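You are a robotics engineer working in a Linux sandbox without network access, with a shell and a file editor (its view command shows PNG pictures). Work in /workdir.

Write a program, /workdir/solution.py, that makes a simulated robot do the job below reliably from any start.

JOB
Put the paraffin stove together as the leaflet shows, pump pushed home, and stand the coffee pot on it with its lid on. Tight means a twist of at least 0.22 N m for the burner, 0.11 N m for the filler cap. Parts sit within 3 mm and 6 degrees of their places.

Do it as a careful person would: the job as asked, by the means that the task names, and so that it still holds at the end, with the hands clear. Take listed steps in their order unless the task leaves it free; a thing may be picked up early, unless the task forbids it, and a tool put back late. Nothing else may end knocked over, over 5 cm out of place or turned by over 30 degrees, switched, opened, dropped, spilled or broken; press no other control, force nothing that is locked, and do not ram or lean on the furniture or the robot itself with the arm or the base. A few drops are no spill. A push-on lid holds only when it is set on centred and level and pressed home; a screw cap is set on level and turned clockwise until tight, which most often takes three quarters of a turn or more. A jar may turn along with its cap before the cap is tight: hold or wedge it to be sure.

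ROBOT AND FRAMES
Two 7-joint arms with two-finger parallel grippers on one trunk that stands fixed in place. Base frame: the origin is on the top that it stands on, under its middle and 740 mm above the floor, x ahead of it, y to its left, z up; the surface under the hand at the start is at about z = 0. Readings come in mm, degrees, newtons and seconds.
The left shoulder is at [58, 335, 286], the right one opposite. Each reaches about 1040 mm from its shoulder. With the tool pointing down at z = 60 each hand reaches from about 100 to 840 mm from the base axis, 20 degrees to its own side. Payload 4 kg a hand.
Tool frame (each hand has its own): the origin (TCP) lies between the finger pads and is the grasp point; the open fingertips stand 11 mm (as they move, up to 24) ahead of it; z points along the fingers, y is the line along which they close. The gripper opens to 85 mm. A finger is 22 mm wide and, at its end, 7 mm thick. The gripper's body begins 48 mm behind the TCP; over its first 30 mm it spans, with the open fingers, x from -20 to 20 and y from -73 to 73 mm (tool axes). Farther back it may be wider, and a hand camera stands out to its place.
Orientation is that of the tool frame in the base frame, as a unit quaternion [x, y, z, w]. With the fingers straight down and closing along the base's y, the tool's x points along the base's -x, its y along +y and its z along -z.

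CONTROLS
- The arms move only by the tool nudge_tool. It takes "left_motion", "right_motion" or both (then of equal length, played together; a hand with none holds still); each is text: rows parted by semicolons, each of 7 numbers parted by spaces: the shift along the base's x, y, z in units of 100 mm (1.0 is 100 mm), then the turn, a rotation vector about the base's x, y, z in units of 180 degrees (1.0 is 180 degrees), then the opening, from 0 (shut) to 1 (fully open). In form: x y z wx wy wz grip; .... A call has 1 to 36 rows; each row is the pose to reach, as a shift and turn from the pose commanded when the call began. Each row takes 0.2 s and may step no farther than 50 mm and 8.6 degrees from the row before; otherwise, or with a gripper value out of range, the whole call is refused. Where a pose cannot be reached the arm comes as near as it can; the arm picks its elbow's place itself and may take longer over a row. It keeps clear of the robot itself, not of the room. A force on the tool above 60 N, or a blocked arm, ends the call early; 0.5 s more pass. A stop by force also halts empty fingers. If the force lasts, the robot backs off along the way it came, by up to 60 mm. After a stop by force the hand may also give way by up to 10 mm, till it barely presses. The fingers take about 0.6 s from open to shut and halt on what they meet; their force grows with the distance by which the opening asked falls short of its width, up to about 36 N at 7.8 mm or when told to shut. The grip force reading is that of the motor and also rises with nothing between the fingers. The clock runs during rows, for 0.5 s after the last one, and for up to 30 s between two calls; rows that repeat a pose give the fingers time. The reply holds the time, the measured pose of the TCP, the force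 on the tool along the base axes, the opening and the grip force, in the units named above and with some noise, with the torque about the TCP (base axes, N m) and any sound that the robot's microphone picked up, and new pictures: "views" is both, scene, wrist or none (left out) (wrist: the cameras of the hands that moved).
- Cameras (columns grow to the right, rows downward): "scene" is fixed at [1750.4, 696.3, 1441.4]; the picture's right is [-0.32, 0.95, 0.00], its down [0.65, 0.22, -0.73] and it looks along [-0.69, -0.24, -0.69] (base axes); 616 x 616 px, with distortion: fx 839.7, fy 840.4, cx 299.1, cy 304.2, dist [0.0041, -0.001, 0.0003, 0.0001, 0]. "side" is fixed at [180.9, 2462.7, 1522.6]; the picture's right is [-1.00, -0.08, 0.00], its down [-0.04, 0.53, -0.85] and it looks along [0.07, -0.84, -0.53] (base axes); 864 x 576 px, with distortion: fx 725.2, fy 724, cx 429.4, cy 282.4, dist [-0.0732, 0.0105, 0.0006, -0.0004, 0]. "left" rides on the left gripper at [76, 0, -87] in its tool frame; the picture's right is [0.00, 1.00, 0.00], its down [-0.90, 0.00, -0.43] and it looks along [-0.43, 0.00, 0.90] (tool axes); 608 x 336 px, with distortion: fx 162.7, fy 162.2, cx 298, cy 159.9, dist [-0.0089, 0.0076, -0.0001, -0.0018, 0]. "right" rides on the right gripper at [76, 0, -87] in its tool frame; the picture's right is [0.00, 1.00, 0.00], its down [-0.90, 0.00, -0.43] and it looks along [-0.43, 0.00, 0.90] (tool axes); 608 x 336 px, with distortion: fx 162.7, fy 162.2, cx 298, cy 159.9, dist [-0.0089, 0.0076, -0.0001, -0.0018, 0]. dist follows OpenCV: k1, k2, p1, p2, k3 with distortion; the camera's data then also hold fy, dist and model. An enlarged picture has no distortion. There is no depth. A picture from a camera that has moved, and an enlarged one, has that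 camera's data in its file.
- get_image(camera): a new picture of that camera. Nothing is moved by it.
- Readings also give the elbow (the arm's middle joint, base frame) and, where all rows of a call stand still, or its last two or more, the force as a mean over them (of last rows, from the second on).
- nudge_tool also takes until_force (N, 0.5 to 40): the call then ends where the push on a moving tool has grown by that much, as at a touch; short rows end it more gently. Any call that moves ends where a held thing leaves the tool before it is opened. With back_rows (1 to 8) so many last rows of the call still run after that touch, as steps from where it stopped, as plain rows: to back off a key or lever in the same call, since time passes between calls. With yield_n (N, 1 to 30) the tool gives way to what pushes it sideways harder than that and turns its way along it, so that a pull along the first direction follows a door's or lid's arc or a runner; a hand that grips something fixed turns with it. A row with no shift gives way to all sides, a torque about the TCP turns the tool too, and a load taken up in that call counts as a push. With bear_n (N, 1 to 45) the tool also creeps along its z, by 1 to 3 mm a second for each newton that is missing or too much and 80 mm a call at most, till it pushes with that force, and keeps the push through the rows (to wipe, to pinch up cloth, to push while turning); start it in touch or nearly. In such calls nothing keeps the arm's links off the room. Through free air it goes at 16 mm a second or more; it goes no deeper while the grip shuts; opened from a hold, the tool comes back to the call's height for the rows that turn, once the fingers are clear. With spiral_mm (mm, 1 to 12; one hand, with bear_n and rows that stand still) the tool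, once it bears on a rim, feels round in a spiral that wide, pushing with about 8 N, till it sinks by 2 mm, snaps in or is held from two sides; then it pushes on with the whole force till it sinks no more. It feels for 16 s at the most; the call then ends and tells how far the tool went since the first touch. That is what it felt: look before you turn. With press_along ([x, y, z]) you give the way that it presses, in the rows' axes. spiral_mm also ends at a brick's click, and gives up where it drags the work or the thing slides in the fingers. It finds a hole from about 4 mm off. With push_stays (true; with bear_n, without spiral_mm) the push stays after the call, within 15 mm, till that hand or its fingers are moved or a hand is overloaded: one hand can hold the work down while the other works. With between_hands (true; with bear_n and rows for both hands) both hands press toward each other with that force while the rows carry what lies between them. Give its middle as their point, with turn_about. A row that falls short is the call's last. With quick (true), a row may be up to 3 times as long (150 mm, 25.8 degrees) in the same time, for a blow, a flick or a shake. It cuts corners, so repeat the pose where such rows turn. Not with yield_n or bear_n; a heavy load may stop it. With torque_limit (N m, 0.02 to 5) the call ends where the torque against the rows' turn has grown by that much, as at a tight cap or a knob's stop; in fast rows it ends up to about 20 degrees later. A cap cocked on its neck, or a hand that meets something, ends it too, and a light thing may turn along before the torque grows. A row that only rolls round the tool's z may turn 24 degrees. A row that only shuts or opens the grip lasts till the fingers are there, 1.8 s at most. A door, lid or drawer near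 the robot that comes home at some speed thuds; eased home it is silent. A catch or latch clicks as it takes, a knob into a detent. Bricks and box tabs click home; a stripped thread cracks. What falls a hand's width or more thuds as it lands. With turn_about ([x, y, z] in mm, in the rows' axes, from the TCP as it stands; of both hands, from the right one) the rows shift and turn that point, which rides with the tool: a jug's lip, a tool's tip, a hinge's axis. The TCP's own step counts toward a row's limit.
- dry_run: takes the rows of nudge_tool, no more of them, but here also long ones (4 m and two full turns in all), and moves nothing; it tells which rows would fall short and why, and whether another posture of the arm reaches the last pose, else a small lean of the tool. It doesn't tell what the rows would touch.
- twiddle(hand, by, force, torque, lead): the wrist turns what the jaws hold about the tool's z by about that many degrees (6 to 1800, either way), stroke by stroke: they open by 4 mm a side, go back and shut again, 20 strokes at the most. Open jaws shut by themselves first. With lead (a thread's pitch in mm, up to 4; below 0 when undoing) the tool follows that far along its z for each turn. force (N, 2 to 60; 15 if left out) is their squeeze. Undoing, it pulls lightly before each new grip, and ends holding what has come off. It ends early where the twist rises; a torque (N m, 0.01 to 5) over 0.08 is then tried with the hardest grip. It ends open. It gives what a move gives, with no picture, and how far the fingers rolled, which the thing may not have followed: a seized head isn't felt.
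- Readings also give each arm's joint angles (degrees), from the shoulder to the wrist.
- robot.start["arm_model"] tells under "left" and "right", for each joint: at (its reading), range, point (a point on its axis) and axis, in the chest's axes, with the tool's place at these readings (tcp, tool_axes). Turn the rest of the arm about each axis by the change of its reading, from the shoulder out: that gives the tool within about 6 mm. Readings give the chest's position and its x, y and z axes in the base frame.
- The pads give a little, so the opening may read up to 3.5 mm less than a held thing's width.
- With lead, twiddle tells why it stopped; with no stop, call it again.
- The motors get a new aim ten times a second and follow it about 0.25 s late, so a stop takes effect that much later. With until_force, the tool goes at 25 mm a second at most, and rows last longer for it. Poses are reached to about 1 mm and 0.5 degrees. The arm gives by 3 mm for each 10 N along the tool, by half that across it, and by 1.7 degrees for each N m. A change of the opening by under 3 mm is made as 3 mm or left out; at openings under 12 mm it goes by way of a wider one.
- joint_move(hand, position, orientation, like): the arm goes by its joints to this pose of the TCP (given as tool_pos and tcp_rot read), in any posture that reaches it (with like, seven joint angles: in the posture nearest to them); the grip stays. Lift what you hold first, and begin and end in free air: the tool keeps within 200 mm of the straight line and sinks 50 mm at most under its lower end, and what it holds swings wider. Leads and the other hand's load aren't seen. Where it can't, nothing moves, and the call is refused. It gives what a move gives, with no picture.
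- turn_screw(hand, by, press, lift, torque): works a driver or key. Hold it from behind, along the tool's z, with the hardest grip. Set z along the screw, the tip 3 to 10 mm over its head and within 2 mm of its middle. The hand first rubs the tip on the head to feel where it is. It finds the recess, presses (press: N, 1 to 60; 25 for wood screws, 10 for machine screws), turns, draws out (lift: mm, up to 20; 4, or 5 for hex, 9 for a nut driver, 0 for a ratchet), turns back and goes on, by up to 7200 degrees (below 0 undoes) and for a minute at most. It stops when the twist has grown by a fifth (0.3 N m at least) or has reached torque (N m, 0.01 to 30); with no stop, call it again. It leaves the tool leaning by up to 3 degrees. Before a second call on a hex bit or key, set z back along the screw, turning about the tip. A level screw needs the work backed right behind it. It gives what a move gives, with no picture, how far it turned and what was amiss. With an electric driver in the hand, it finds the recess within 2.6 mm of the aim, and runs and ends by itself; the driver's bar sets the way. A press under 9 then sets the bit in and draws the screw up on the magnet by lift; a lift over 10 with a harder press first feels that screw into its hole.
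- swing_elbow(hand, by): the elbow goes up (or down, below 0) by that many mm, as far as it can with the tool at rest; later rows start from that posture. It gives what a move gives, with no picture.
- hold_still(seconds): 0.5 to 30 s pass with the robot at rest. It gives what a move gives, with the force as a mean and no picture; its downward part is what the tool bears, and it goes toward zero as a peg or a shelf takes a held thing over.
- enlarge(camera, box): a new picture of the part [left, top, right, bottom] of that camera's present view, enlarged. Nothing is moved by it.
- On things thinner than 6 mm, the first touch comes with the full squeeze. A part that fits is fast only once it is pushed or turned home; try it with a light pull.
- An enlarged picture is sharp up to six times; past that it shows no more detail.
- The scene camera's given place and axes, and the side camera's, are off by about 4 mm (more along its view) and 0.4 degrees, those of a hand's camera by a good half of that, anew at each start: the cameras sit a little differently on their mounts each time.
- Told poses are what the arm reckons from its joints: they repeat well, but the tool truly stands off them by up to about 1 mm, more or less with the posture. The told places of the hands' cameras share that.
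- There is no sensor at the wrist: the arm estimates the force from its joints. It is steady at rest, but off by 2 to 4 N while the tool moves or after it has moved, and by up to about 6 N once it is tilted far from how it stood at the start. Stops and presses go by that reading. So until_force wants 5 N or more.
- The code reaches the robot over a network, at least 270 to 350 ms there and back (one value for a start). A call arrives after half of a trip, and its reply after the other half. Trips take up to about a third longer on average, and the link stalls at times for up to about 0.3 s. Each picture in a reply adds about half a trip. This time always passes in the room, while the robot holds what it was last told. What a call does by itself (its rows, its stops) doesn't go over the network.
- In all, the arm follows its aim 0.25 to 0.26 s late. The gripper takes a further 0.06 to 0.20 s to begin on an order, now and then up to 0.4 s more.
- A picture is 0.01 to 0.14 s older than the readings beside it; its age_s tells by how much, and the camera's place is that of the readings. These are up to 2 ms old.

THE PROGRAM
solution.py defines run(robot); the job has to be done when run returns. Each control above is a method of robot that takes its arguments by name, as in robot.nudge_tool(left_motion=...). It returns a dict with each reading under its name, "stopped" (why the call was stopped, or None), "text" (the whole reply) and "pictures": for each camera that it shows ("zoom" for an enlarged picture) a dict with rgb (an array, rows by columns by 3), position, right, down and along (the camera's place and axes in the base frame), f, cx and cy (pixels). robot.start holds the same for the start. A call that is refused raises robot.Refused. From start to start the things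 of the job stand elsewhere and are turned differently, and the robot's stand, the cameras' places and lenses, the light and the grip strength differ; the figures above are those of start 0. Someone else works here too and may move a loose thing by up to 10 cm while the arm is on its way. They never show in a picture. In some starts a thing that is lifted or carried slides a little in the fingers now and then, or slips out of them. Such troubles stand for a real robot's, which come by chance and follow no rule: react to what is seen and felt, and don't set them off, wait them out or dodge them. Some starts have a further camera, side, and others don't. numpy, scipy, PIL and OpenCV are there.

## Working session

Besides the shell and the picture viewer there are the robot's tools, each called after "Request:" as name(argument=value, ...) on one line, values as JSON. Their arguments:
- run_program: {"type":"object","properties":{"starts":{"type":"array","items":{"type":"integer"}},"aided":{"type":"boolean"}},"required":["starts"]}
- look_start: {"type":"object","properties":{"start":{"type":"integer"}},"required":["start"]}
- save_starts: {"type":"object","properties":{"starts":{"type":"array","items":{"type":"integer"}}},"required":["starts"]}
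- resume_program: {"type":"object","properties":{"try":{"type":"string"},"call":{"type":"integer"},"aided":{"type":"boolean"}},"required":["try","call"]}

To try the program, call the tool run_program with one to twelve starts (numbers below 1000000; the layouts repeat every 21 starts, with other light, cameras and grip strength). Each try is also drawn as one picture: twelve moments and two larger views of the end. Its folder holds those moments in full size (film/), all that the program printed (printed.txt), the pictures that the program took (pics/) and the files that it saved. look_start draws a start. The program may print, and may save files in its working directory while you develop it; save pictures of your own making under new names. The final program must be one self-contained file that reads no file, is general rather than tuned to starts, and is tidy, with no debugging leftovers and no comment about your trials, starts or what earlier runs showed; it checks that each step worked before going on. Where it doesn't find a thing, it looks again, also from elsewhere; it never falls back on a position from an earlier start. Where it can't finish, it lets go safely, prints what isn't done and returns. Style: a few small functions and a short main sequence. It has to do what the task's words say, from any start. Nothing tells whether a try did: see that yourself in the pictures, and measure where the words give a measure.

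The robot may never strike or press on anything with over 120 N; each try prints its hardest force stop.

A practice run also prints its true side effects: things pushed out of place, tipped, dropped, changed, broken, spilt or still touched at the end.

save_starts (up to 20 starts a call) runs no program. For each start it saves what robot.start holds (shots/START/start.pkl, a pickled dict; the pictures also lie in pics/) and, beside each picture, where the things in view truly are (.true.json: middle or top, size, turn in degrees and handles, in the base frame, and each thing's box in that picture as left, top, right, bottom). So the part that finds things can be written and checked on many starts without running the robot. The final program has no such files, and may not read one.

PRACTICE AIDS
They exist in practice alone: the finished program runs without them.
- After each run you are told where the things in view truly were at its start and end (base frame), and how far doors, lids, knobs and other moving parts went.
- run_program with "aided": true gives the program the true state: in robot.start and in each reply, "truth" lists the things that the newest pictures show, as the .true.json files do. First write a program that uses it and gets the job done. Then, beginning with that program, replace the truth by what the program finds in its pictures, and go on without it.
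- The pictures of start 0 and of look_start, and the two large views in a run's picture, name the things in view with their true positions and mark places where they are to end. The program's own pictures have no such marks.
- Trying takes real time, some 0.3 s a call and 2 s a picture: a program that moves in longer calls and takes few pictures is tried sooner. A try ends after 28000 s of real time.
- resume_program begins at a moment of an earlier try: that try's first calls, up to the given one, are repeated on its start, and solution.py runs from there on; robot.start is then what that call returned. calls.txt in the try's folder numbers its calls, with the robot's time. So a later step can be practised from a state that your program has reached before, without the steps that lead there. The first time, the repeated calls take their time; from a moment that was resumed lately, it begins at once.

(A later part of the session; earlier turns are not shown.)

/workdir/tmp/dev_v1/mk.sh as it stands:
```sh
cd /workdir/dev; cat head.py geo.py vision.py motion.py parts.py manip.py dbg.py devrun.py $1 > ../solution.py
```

Request:
run_program(starts=[105,106,107,108,109,110,111,112,118], aided=true)

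```text
start 105: the program ran to its end; ended at 1677 s after 723 calls; force stops 0; side effects: stove ring was dropped, not set down; stove pot was dropped, not set down; stove leg2 was dropped, not set down; stove leg0 was dropped, not set down; picture: runs/028_start105/film.png
truly, at the start (base frame, mm): stove tank middle [403.0, 166.0, 52.0], turned -133.0 degrees; pump plunger middle [76.0, 101.0, 20.0], turned -41.0 degrees; spirit cup middle [248.0, 300.0, 7.0], turned 10.0 degrees; small burner cap middle [189.0, 192.0, 10.0], turned 76.0 degrees; large burner cap middle [145.0, 245.0, 14.0], turned 88.0 degrees; stove leg middle [532.0, 258.0, 99.0], turned 131.0 degrees; stove leg middle [570.0, 290.0, 99.0], turned 131.0 degrees; stove leg middle [608.0, 323.0, 99.0], turned 131.0 degrees; pot ring middle [644.0, 503.0, 5.0], turned 38.0 degrees; copper coffee pot middle [80.0, -123.0, 46.0], turned 43.0 degrees; coffee pot lid middle [257.0, -14.0, 21.0], turned -116.0 degrees; filler cap middle [282.0, 452.0, 9.0], turned -176.0 degrees; burner middle [537.0, 418.0, 20.0], turned 13.0 degrees; stove leaflet middle [399.0, -204.0, 133.0], turned -139.0 degrees; burner peg middle [382.0, 389.0, 12.0], turned -135.0 degrees; leg stand middle [566.0, 295.0, 23.0], turned -139.0 degrees
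truly, at the end (base frame, mm): stove tank middle [403.0, 169.0, 52.0], turned -133.0 degrees; pump plunger middle [351.0, 113.0, 38.0], turned 137.0 degrees; spirit cup middle [248.0, 300.0, 7.0], turned 10.0 degrees; small burner cap middle [189.0, 192.0, 10.0], turned 76.0 degrees; large burner cap middle [145.0, 245.0, 14.0], turned 88.0 degrees; stove leg middle [338.0, 181.0, 102.0], turned 167.0 degrees; stove leg middle [445.0, 215.0, 102.0], turned 48.0 degrees; stove leg middle [421.0, 106.0, 102.0], turned -73.0 degrees; pot ring middle [402.0, 167.0, 181.0], turned 86.0 degrees; copper coffee pot middle [400.0, 166.0, 232.0], turned -133.0 degrees; coffee pot lid middle [401.0, 166.0, 287.0], turned -157.0 degrees; filler cap middle [282.0, 452.0, 9.0], turned -176.0 degrees; burner middle [537.0, 418.0, 20.0], turned 13.0 degrees
Trying again: the leg was let fall.
Trying again: the leg was let fall.
Trying again: the ring was let fall.
Trying again: the pot was let fall.
Trying again: the lid is not where it was.

start 106: the program ran to its end; ended at 2078 s after 883 calls; force stops 0; side effects: stove leg2 was dropped, not set down; stove leg1 was dropped, not set down; stove lid was dropped, not set down; picture: runs/028_start106/film.png
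truly, at the start (base frame, mm): stove tank middle [235.0, 149.0, 52.0], turned 179.0 degrees; pump plunger middle [219.0, -72.0, 20.0], turned -16.0 degrees; spirit cup middle [355.0, -134.0, 7.0], turned 160.0 degrees; small burner cap middle [292.0, -38.0, 10.0], turned 137.0 degrees; large burner cap middle [481.0, 29.0, 14.0], turned 154.0 degrees; stove leg middle [466.0, 297.0, 99.0], turned -167.0 degrees; stove leg middle [455.0, 346.0, 99.0], turned -167.0 degrees; stove leg middle [443.0, 394.0, 99.0], turned -167.0 degrees; pot ring middle [202.0, 508.0, 5.0], turned 1.0 degrees; copper coffee pot middle [329.0, -312.0, 46.0], turned 16.0 degrees; coffee pot lid middle [419.0, 137.0, 21.0], turned -71.0 degrees; filler cap middle [420.0, 543.0, 9.0], turned -49.0 degrees; burner middle [340.0, 566.0, 20.0], turned 90.0 degrees; leg stand middle [449.0, 344.0, 23.0], turned -77.0 degrees; pump rest middle [220.0, -71.0, 11.0], turned -107.0 degrees; burner peg middle [245.0, 345.0, 12.0], turned -90.0 degrees
truly, at the end (base frame, mm): stove tank middle [524.0, 42.0, 52.0], turned -9.0 degrees; pump plunger middle [135.0, 203.0, 10.0], turned -129.0 degrees; spirit cup middle [355.0, -134.0, 7.0], turned 160.0 degrees; small burner cap middle [292.0, -38.0, 10.0], turned 137.0 degrees; large burner cap middle [407.0, 40.0, 14.0], turned 106.0 degrees; stove leg middle [550.0, -19.0, 102.0], turned -69.0 degrees; stove leg middle [508.0, 414.0, 2.0], turned 98.0 degrees; stove leg middle [567.0, 91.0, 102.0], turned 51.0 degrees; pot ring middle [202.0, 508.0, 5.0], turned 1.0 degrees; copper coffee pot middle [329.0, -312.0, 46.0], turned 16.0 degrees; coffee pot lid middle [329.0, -312.0, 102.0], turned -46.0 degrees; filler cap middle [420.0, 543.0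, 9.0], turned -49.0 degrees; burner middle [340.0, 566.0, 20.0], turned 90.0 degrees
Trying again: the pump was let fall.
Trying again: the pump slipped out of the fingers.
Trying again: the tank is not where it was.
Trying again: the pump has slid in the fingers.
Trying again: there is no room to put the pump down.
Trying again: there is no room to put the pump down.
Trying again: there is no room to put the pump down.
Trying again: there is no room to put the pump down.
Trying again: the leg was let fall.
Trying again: the leg was let fall.
Trying again: the left hand missed the leg.
Trying again: the left hand missed the leg.
Trying again: the left hand missed the leg.
Trying again: the left hand missed the leg.
Trying again: the left hand missed the leg.
Trying again: the left hand missed the leg.
Trying again: the leg slipped out of the fingers.
Trying again: the lid is not where it was.
Trying again: the lid was let fall.

start 107: the program ran to its end; ended at 1710 s after 719 calls; force stops 0; side effects: none; picture: runs/028_start107/film.png
truly, at the start (base frame, mm): stove tank middle [567.0, 167.0, 52.0], turned 159.0 degrees; pump plunger middle [706.0, 330.0, 20.0], turned 156.0 degrees; spirit cup middle [277.0, 362.0, 7.0], turned -116.0 degrees; small burner cap middle [691.0, 517.0, 10.0], turned -154.0 degrees; large burner cap middle [507.0, 357.0, 14.0], turned -104.0 degrees; stove leg middle [294.0, 245.0, 99.0], turned -42.0 degrees; stove leg middle [261.0, 208.0, 99.0], turned -42.0 degrees; stove leg middle [227.0, 170.0, 99.0], turned -42.0 degrees; pot ring middle [195.0, -97.0, 5.0], turned -18.0 degrees; copper coffee pot middle [672.0, 658.0, 46.0], turned 59.0 degrees; coffee pot lid middle [545.0, 491.0, 21.0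], turned 120.0 degrees; filler cap middle [266.0, 68.0, 9.0], turned -48.0 degrees; burner middle [160.0, 84.0, 20.0], turned -41.0 degrees; stove leaflet middle [360.0, 670.0, 133.0], turned 37.0 degrees; burner peg middle [361.0, 71.0, 12.0], turned 45.0 degrees; leg stand middle [265.0, 204.0, 23.0], turned 48.0 degrees
truly, at the end (base frame, mm): stove tank middle [519.0, 119.0, 52.0], turned 45.0 degrees; pump plunger middle [573.0, 174.0, 38.0], turned 136.0 degrees; spirit cup middle [277.0, 362.0, 7.0], turned -116.0 degrees; small burner cap middle [691.0, 517.0, 10.0], turned -154.0 degrees; large burner cap middle [507.0, 357.0, 14.0], turned -104.0 degrees; stove leg middle [421.0, -66.0, 2.0], turned 165.0 degrees; stove leg middle [476.0, 75.0, 102.0], turned -135.0 degrees; stove leg middle [583.0, 105.0, 102.0], turned -15.0 degrees; pot ring middle [195.0, -97.0, 5.0], turned -18.0 degrees; copper coffee pot middle [672.0, 658.0, 46.0], turned 59.0 degrees; coffee pot lid middle [672.0, 658.0, 102.0], turned 47.0 degrees; filler cap middle [266.0, 68.0, 9.0], turned -48.0 degrees; burner middle [160.0, 84.0, 20.0], turned -41.0 degrees
Trying again: the pump was let fall.
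Trying again: the leg was let fall.
Trying again: the leg has slid in the fingers.
Trying again: there is no room to put the leg down.
Trying again: there is no room to put the leg down.
Trying again: there is no room to put the leg down.
Trying again: there is no room to put the leg down.
Trying again: there is no room to put the leg down.
Trying again: there is no room to put the leg down.
Trying again: the leg is not where it was.
Trying again: neither hand can take the leg to its place.
Trying again: the lid was let fall.
Trying again: the lid slipped out of the fingers.

start 108: the program ran to its end; ended at 1670 s after 738 calls; force stops 0; side effects: stove ring was dropped, not set down; stove pot was dropped, not set down; picture: runs/028_start108/film.png
truly, at the start (base frame, mm): stove tank middle [405.0, 116.0, 52.0], turned 56.0 degrees; pump plunger middle [570.0, 292.0, 20.0], turned 136.0 degrees; spirit cup middle [604.0, 91.0, 7.0], turned 93.0 degrees; small burner cap middle [417.0, 340.0, 10.0], turned -95.0 degrees; large burner cap middle [296.0, 333.0, 14.0], turned 124.0 degrees; stove leg middle [114.0, 182.0, 99.0], turned -38.0 degrees; stove leg middle [83.0, 143.0, 99.0], turned -38.0 degrees; stove leg middle [52.0, 104.0, 99.0], turned -38.0 degrees; pot ring middle [135.0, -186.0, 5.0], turned -132.0 degrees; copper coffee pot middle [695.0, 488.0, 46.0], turned 7.0 degrees; coffee pot lid middle [448.0, 433.0, 21.0], turned 30.0 degrees; filler cap middle [6.0, 201.0, 9.0], turned -111.0 degrees; burner middle [153.0, -5.0, 20.0], turned -76.0 degrees; stove leaflet middle [270.0, 541.0, 133.0], turned 50.0 degrees; burner peg middle [290.0, 0.0, 12.0], turned 45.0 degrees
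truly, at the end (base frame, mm): stove tank middle [417.0, 118.0, 52.0], turned 0.0 degrees; pump plunger middle [494.0, 117.0, 38.0], turned 89.0 degrees; spirit cup middle [604.0, 91.0, 7.0], turned 93.0 degrees; small burner cap middle [417.0, 340.0, 10.0], turned -95.0 degrees; large burner cap middle [296.0, 333.0, 14.0], turned 124.0 degrees; stove leg middle [451.0, 62.0, 102.0], turned -60.0 degrees; stove leg middle [355.0, 117.0, 102.0], turned 180.0 degrees; pot ring middle [420.0, 116.0, 181.0], turned -18.0 degrees; copper coffee pot middle [420.0, 116.0, 232.0], turned -1.0 degrees; coffee pot lid middle [421.0, 116.0, 287.0], turned 123.0 degrees; filler cap middle [6.0, 201.0, 9.0], turned -111.0 degrees; burner middle [153.0, -5.0, 20.0], turned -76.0 degrees
Trying again: the pump was let fall.
Trying again: the ring was let fall.
Trying again: the ring slipped out of the fingers.
Trying again: the pot is not where it was.
Trying again: the pot was let fall.
Trying again: the lid was let fall.

start 109: the program ran to its end; ended at 1684 s after 770 calls; force stops 0; side effects: none; picture: runs/028_start109/film.png
truly, at the start (base frame, mm): stove tank middle [509.0, 225.0, 52.0], turned 137.0 degrees; pump plunger middle [628.0, 360.0, 20.0], turned 132.0 degrees; spirit cup middle [202.0, 266.0, 7.0], turned -6.0 degrees; small burner cap middle [763.0, 314.0, 10.0], turned 103.0 degrees; large burner cap middle [618.0, 133.0, 14.0], turned 63.0 degrees; stove leg middle [213.0, 93.0, 99.0], turned -36.0 degrees; stove leg middle [183.0, 52.0, 99.0], turned -36.0 degrees; stove leg middle [154.0, 11.0, 99.0], turned -36.0 degrees; pot ring middle [269.0, -177.0, 5.0], turned -16.0 degrees; copper coffee pot middle [612.0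, 560.0, 46.0], turned 88.0 degrees; coffee pot lid middle [375.0, 378.0, 21.0], turned -19.0 degrees; filler cap middle [67.0, 82.0, 9.0], turned 92.0 degrees; burner middle [236.0, -148.0, 30.0], turned 86.0 degrees; stove leaflet middle [284.0, 596.0, 133.0], turned 46.0 degrees; pump rest middle [626.0, 360.0, 11.0], turned 41.0 degrees; burner peg middle [361.0, 71.0, 12.0], turned 45.0 degrees
truly, at the end (base frame, mm): stove tank middle [417.0, -40.0, 52.0], turned 0.0 degrees; pump plunger middle [494.0, -41.0, 38.0], turned -90.0 degrees; spirit cup middle [202.0, 266.0, 7.0], turned -6.0 degrees; small burner cap middle [763.0, 314.0, 10.0], turned 103.0 degrees; large burner cap middle [618.0, 133.0, 14.0], turned 63.0 degrees; stove leg middle [206.0, 98.0, 27.0], turned -36.0 degrees; stove leg middle [355.0, -40.0, 102.0], turned 180.0 degrees; stove leg middle [452.0, 15.0, 102.0], turned 60.0 degrees; pot ring middle [269.0, -177.0, 5.0], turned -16.0 degrees; copper coffee pot middle [612.0, 560.0, 46.0], turned 88.0 degrees; coffee pot lid middle [613.0, 561.0, 102.0], turned -37.0 degrees; filler cap middle [67.0, 82.0, 9.0], turned 92.0 degrees; burner middle [236.0, -148.0, 30.0], turned 86.0 degrees
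Trying again: the pump was let fall.
Trying again: the leg was let fall.
Trying again: the leg was let fall.
Trying again: the leg has slid in the fingers.
Trying again: the leg didn't go in.
Trying again: the leg didn't go in.
Trying again: the leg didn't go in.
Trying again: the leg didn't go in.
Trying again: the leg didn't go in.
Trying again: the leg didn't go in.
Trying again: the lid was let fall.

start 110: the program ran to its end; ended at 1848 s after 810 calls; force stops 0; side effects: stove lid was dropped, not set down; stove leg1 was dropped, not set down; stove leg0 was dropped, not set down; picture: runs/028_start110/film.png
truly, at the start (base frame, mm): stove tank middle [373.0, 171.0, 52.0], turned -142.0 degrees; pump plunger middle [206.0, 34.0, 20.0], turned -63.0 degrees; spirit cup middle [426.0, 11.0, 7.0], turned 35.0 degrees; small burner cap middle [80.0, 159.0, 10.0], turned 108.0 degrees; large burner cap middle [185.0, 134.0, 14.0], turned -105.0 degrees; stove leg middle [566.0, 199.0, 99.0], turned 130.0 degrees; stove leg middle [604.0, 231.0, 99.0], turned 130.0 degrees; stove leg middle [643.0, 263.0, 99.0], turned 130.0 degrees; pot ring middle [681.0, 469.0, 5.0], turned -111.0 degrees; copper coffee pot middle [86.0, -143.0, 46.0], turned 139.0 degrees; coffee pot lid middle [238.0, -95.0, 21.0], turned 48.0 degrees; filler cap middle [546.0, 60.0, 9.0], turned 98.0 degrees; burner middle [753.0, 361.0, 20.0], turned -121.0 degrees; stove leaflet middle [443.0, -227.0, 133.0], turned -140.0 degrees; burner peg middle [417.0, 354.0, 12.0], turned -135.0 degrees; pump rest middle [208.0, 34.0, 11.0], turned -154.0 degrees
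truly, at the end (base frame, mm): stove tank middle [372.0, 174.0, 52.0], turned -142.0 degrees; pump plunger middle [311.0, 127.0, 38.0], turned -52.0 degrees; spirit cup middle [426.0, 11.0, 7.0], turned 35.0 degrees; small burner cap middle [80.0, 159.0, 10.0], turned 108.0 degrees; large burner cap middle [185.0, 134.0, 14.0], turned -105.0 degrees; stove leg middle [311.0, 198.0, 102.0], turned 158.0 degrees; stove leg middle [422.0, 212.0, 102.0], turned 38.0 degrees; stove leg middle [379.0, 108.0, 102.0], turned -82.0 degrees; pot ring middle [371.0, 174.0, 181.0], turned -48.0 degrees; copper coffee pot middle [372.0, 173.0, 232.0], turned -143.0 degrees; coffee pot lid middle [373.0, 173.0, 287.0], turned 26.0 degrees; filler cap middle [546.0, 60.0, 9.0], turned 98.0 degrees; burner middle [753.0, 361.0, 20.0], turned -121.0 degrees
Trying again: the leg was let fall.
Trying again: the leg was let fall.
Trying again: the left hand missed the leg.
Trying again: the pot was let fall.
Trying again: the pot didn't go in.
Trying again: the pot didn't go in.
Trying again: the lid was let fall.

start 111: the program crashed; ended at 902 s after 366 calls; force stops 0; side effects: none; picture: runs/028_start111/film.png
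truly, at the start (base frame, mm): stove tank middle [432.0, 141.0, 52.0], turned 143.0 degrees; pump plunger middle [97.0, 87.0, 20.0], turned -73.0 degrees; spirit cup middle [280.0, 80.0, 7.0], turned -147.0 degrees; small burner cap middle [157.0, 29.0, 10.0], turned 173.0 degrees; large burner cap middle [166.0, 240.0, 14.0], turned 50.0 degrees; stove leg middle [624.0, 224.0, 99.0], turned 164.0 degrees; stove leg middle [637.0, 273.0, 99.0], turned 164.0 degrees; stove leg middle [651.0, 321.0, 99.0], turned 164.0 degrees; pot ring middle [538.0, 510.0, 5.0], turned 86.0 degrees; copper coffee pot middle [145.0, -145.0, 46.0], turned -61.0 degrees; coffee pot lid middle [282.0, -68.0, 21.0], turned -131.0 degrees; filler cap middle [231.0, 342.0, 9.0], turned 48.0 degrees; burner middle [291.0, 312.0, 20.0], turned 174.0 degrees; stove leaflet middle [498.0, -194.0, 133.0], turned -137.0 degrees; burner peg middle [417.0, 354.0, 12.0], turned -135.0 degrees; leg stand middle [632.0, 274.0, 23.0], turned -106.0 degrees
truly, at the end (base frame, mm): stove tank middle [432.0, 141.0, 52.0], turned 143.0 degrees; pump plunger middle [97.0, 87.0, 20.0], turned -73.0 degrees; spirit cup middle [280.0, 80.0, 7.0], turned -147.0 degrees; small burner cap middle [157.0, 29.0, 10.0], turned 173.0 degrees; large burner cap middle [166.0, 240.0, 14.0], turned 50.0 degrees; stove leg middle [624.0, 224.0, 99.0], turned 164.0 degrees; stove leg middle [637.0, 273.0, 99.0], turned 164.0 degrees; stove leg middle [651.0, 321.0, 99.0], turned 164.0 degrees; pot ring middle [538.0, 510.0, 5.0], turned 86.0 degrees; copper coffee pot middle [145.0, -145.0, 46.0], turned -61.0 degrees; coffee pot lid middle [282.0, -68.0, 21.0], turned -131.0 degrees; filler cap middle [231.0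, 342.0, 9.0], turned 48.0 degrees; burner middle [291.0, 312.0, 20.0], turned 174.0 degrees; stove leaflet middle [498.0, -194.0, 133.0], turned -137.0 degrees; pump rest middle [98.0, 86.0, 11.0], turned -164.0 degrees
Traceback (most recent call last):
  File "solution.py", line 1982, in run
    survey(cell)
    ~~~~~~^^^^^^
  File "solution.py", line 1200, in survey
    find_lost(cell, np.inf)
    ~~~~~~~~~^^^^^^^^^^^^^^
  File "solution.py", line 1192, in find_lost
    raise Failed(f"not found: {', '.join(lost)}")
<run_path>.Failed: not found: pot

start 112: the program ran to its end; ended at 1365 s after 562 calls; force stops 0; side effects: none; picture: runs/028_start112/film.png
truly, at the start (base frame, mm): stove tank middle [376.0, 35.0, 52.0], turned -1.0 degrees; pump plunger middle [176.0, -182.0, 20.0], turned 31.0 degrees; spirit cup middle [202.0, -58.0, 7.0], turned 49.0 degrees; small burner cap middle [375.0, -110.0, 10.0], turned -164.0 degrees; large burner cap middle [159.0, 117.0, 14.0], turned 35.0 degrees; stove leg middle [485.0, 251.0, 99.0], turned -149.0 degrees; stove leg middle [459.0, 293.0, 99.0], turned -149.0 degrees; stove leg middle [433.0, 336.0, 99.0], turned -149.0 degrees; pot ring middle [343.0, 561.0, 5.0], turned -151.0 degrees; copper coffee pot middle [451.0, -338.0, 46.0], turned 104.0 degrees; coffee pot lid middle [488.0, -142.0, 21.0], turned 65.0 degrees; filler cap middle [219.0, 168.0, 9.0], turned 162.0 degrees; burner middle [201.0, 418.0, 20.0], turned 122.0 degrees; leg stand middle [454.0, 290.0, 23.0], turned -59.0 degrees; burner peg middle [245.0, 245.0, 12.0], turned -90.0 degrees; pump rest middle [177.0, -181.0, 11.0], turned -60.0 degrees
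truly, at the end (base frame, mm): stove tank middle [377.0, 36.0, 52.0], turned -1.0 degrees; pump plunger middle [454.0, 35.0, 38.0], turned 89.0 degrees; spirit cup middle [202.0, -58.0, 7.0], turned 49.0 degrees; small burner cap middle [375.0, -110.0, 10.0], turned -164.0 degrees; large burner cap middle [159.0, 117.0, 14.0], turned 35.0 degrees; stove leg middle [411.0, -20.0, 102.0], turned -61.0 degrees; stove leg middle [315.0, 38.0, 102.0], turned 179.0 degrees; stove leg middle [413.0, 92.0, 102.0], turned 59.0 degrees; pot ring middle [381.0, 36.0, 181.0], turned -160.0 degrees; copper coffee pot middle [379.0, 36.0, 232.0], turned -1.0 degrees; coffee pot lid middle [379.0, 36.0, 287.0], turned -133.0 degrees; filler cap middle [219.0, 168.0, 9.0], turned 162.0 degrees; burner middle [201.0, 418.0, 20.0], turned 122.0 degrees
Trying again: the leg was let fall.
Trying again: the ring was let fall.
Trying again: the ring slipped out of the fingers.
Trying again: the lid was let fall.

start 118: the program ran to its end; ended at 2570 s after 1334 calls; force stops 0; side effects: none; picture: runs/028_start118/film.png
truly, at the start (base frame, mm): stove tank middle [553.0, -9.0, 52.0], turned -18.0 degrees; pump plunger middle [823.0, -9.0, 20.0], turned 113.0 degrees; spirit cup middle [662.0, -253.0, 7.0], turned -145.0 degrees; small burner cap middle [732.0, -71.0, 10.0], turned 142.0 degrees; large burner cap middle [465.0, 163.0, 14.0], turned -70.0 degrees; stove leg middle [382.0, 123.0, 99.0], turned -91.0 degrees; stove leg middle [332.0, 124.0, 99.0], turned -91.0 degrees; stove leg middle [282.0, 125.0, 99.0], turned -91.0 degrees; pot ring middle [215.0, -82.0, 5.0], turned -93.0 degrees; copper coffee pot middle [1002.0, -1.0, 46.0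], turned 78.0 degrees; coffee pot lid middle [750.0, 105.0, 21.0], turned -6.0 degrees; filler cap middle [657.0, -179.0, 9.0], turned -165.0 degrees; burner middle [740.0, -167.0, 20.0], turned -4.0 degrees; burner peg middle [405.0, -105.0, 12.0], turned 0.0 degrees; leg stand middle [331.0, 118.0, 23.0], turned -1.0 degrees
truly, at the end (base frame, mm): stove tank middle [553.0, -9.0, 52.0], turned -18.0 degrees; pump plunger middle [824.0, -9.0, 20.0], turned 112.0 degrees; spirit cup middle [662.0, -253.0, 7.0], turned -145.0 degrees; small burner cap middle [732.0, -71.0, 10.0], turned 142.0 degrees; large burner cap middle [465.0, 163.0, 14.0], turned -70.0 degrees; stove leg middle [569.0, -73.0, 102.0], turned -78.0 degrees; stove leg middle [604.0, 33.0, 102.0], turned 42.0 degrees; stove leg middle [287.0, 159.0, 28.0], turned -90.0 degrees; pot ring middle [215.0, -82.0, 5.0], turned -93.0 degrees; copper coffee pot middle [1002.0, -1.0, 46.0], turned 78.0 degrees; coffee pot lid middle [750.0, 105.0, 21.0], turned -6.0 degrees; filler cap middle [657.0, -179.0, 9.0], turned -165.0 degrees; burner middle [740.0, -167.0, 20.0], turned -4.0 degrees
Trying again: the left hand missed the pump.
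Trying again: the leg was let fall.
Trying again: the leg is not where it was.
Trying again: the leg was let fall.
Trying again: neither hand can take the lid to its place.
Trying again: neither hand can take the lid to its place.
Trying again: neither hand can take the lid to its place.
Trying again: neither hand can take the lid to its place.
Trying again: neither hand can take the lid to its place.
Trying again: neither hand can take the lid to its place.
Trying again: neither hand can take the lid to its place.
Trying again: neither hand can take the lid to its place.
```

```bash
cd /workdir && wc dev/*.py && cat dev/mk.sh
```

```text
    21    102    917 dev/a1.py
    44    120   2282 dev/base0.py
    59    267   4595 dev/bundle.py
    57    190   3052 dev/dbg.py
    73    607   4707 dev/devrun.py
    44    146   2520 dev/e1.py
    49    323   2774 dev/e10.py
    24    155   1197 dev/e2.py
    26    143   1348 dev/e3.py
    44    334   2632 dev/e4.py
    28    213   1820 dev/e5.py
    22    141   1126 dev/e6.py
    36    198   1875 dev/e7.py
    27    214   1766 dev/e8.py
    15     99    873 dev/e9.py
     8     23    334 dev/ed.py
   184   1247   9833 dev/find.py
   183   1029   7968 dev/geo.py
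    12     43    330 dev/head.py
     1      5    171 dev/lib.py
    95    727   5460 dev/look.py
    90    398   3521 dev/main.py
   255   1337  10962 dev/manip.py
    95    368   5413 dev/mock.py
    12     42    616 dev/mont.py
   392   2731  21321 dev/motion.py
     1      0      1 dev/none.py
    25     84   2679 dev/par.py
   136    945   7040 dev/parts.py
   273   1935  14913 dev/plan.py
    18     69   1043 dev/rv.py
    18     79    854 dev/stack.py
     8     21    391 dev/sv.py
    25     98   1497 dev/truth.py
   190   1416  10681 dev/vision.py
    30    204   1822 dev/x.py
  2620  16053 140334 total
cd /workdir/dev; for f in head geo vision motion parts look find plan manip main; do cat $f.py; echo; echo; done > ../solution.py; cat dbg.py devrun.py $1 >> ../solution.py
```

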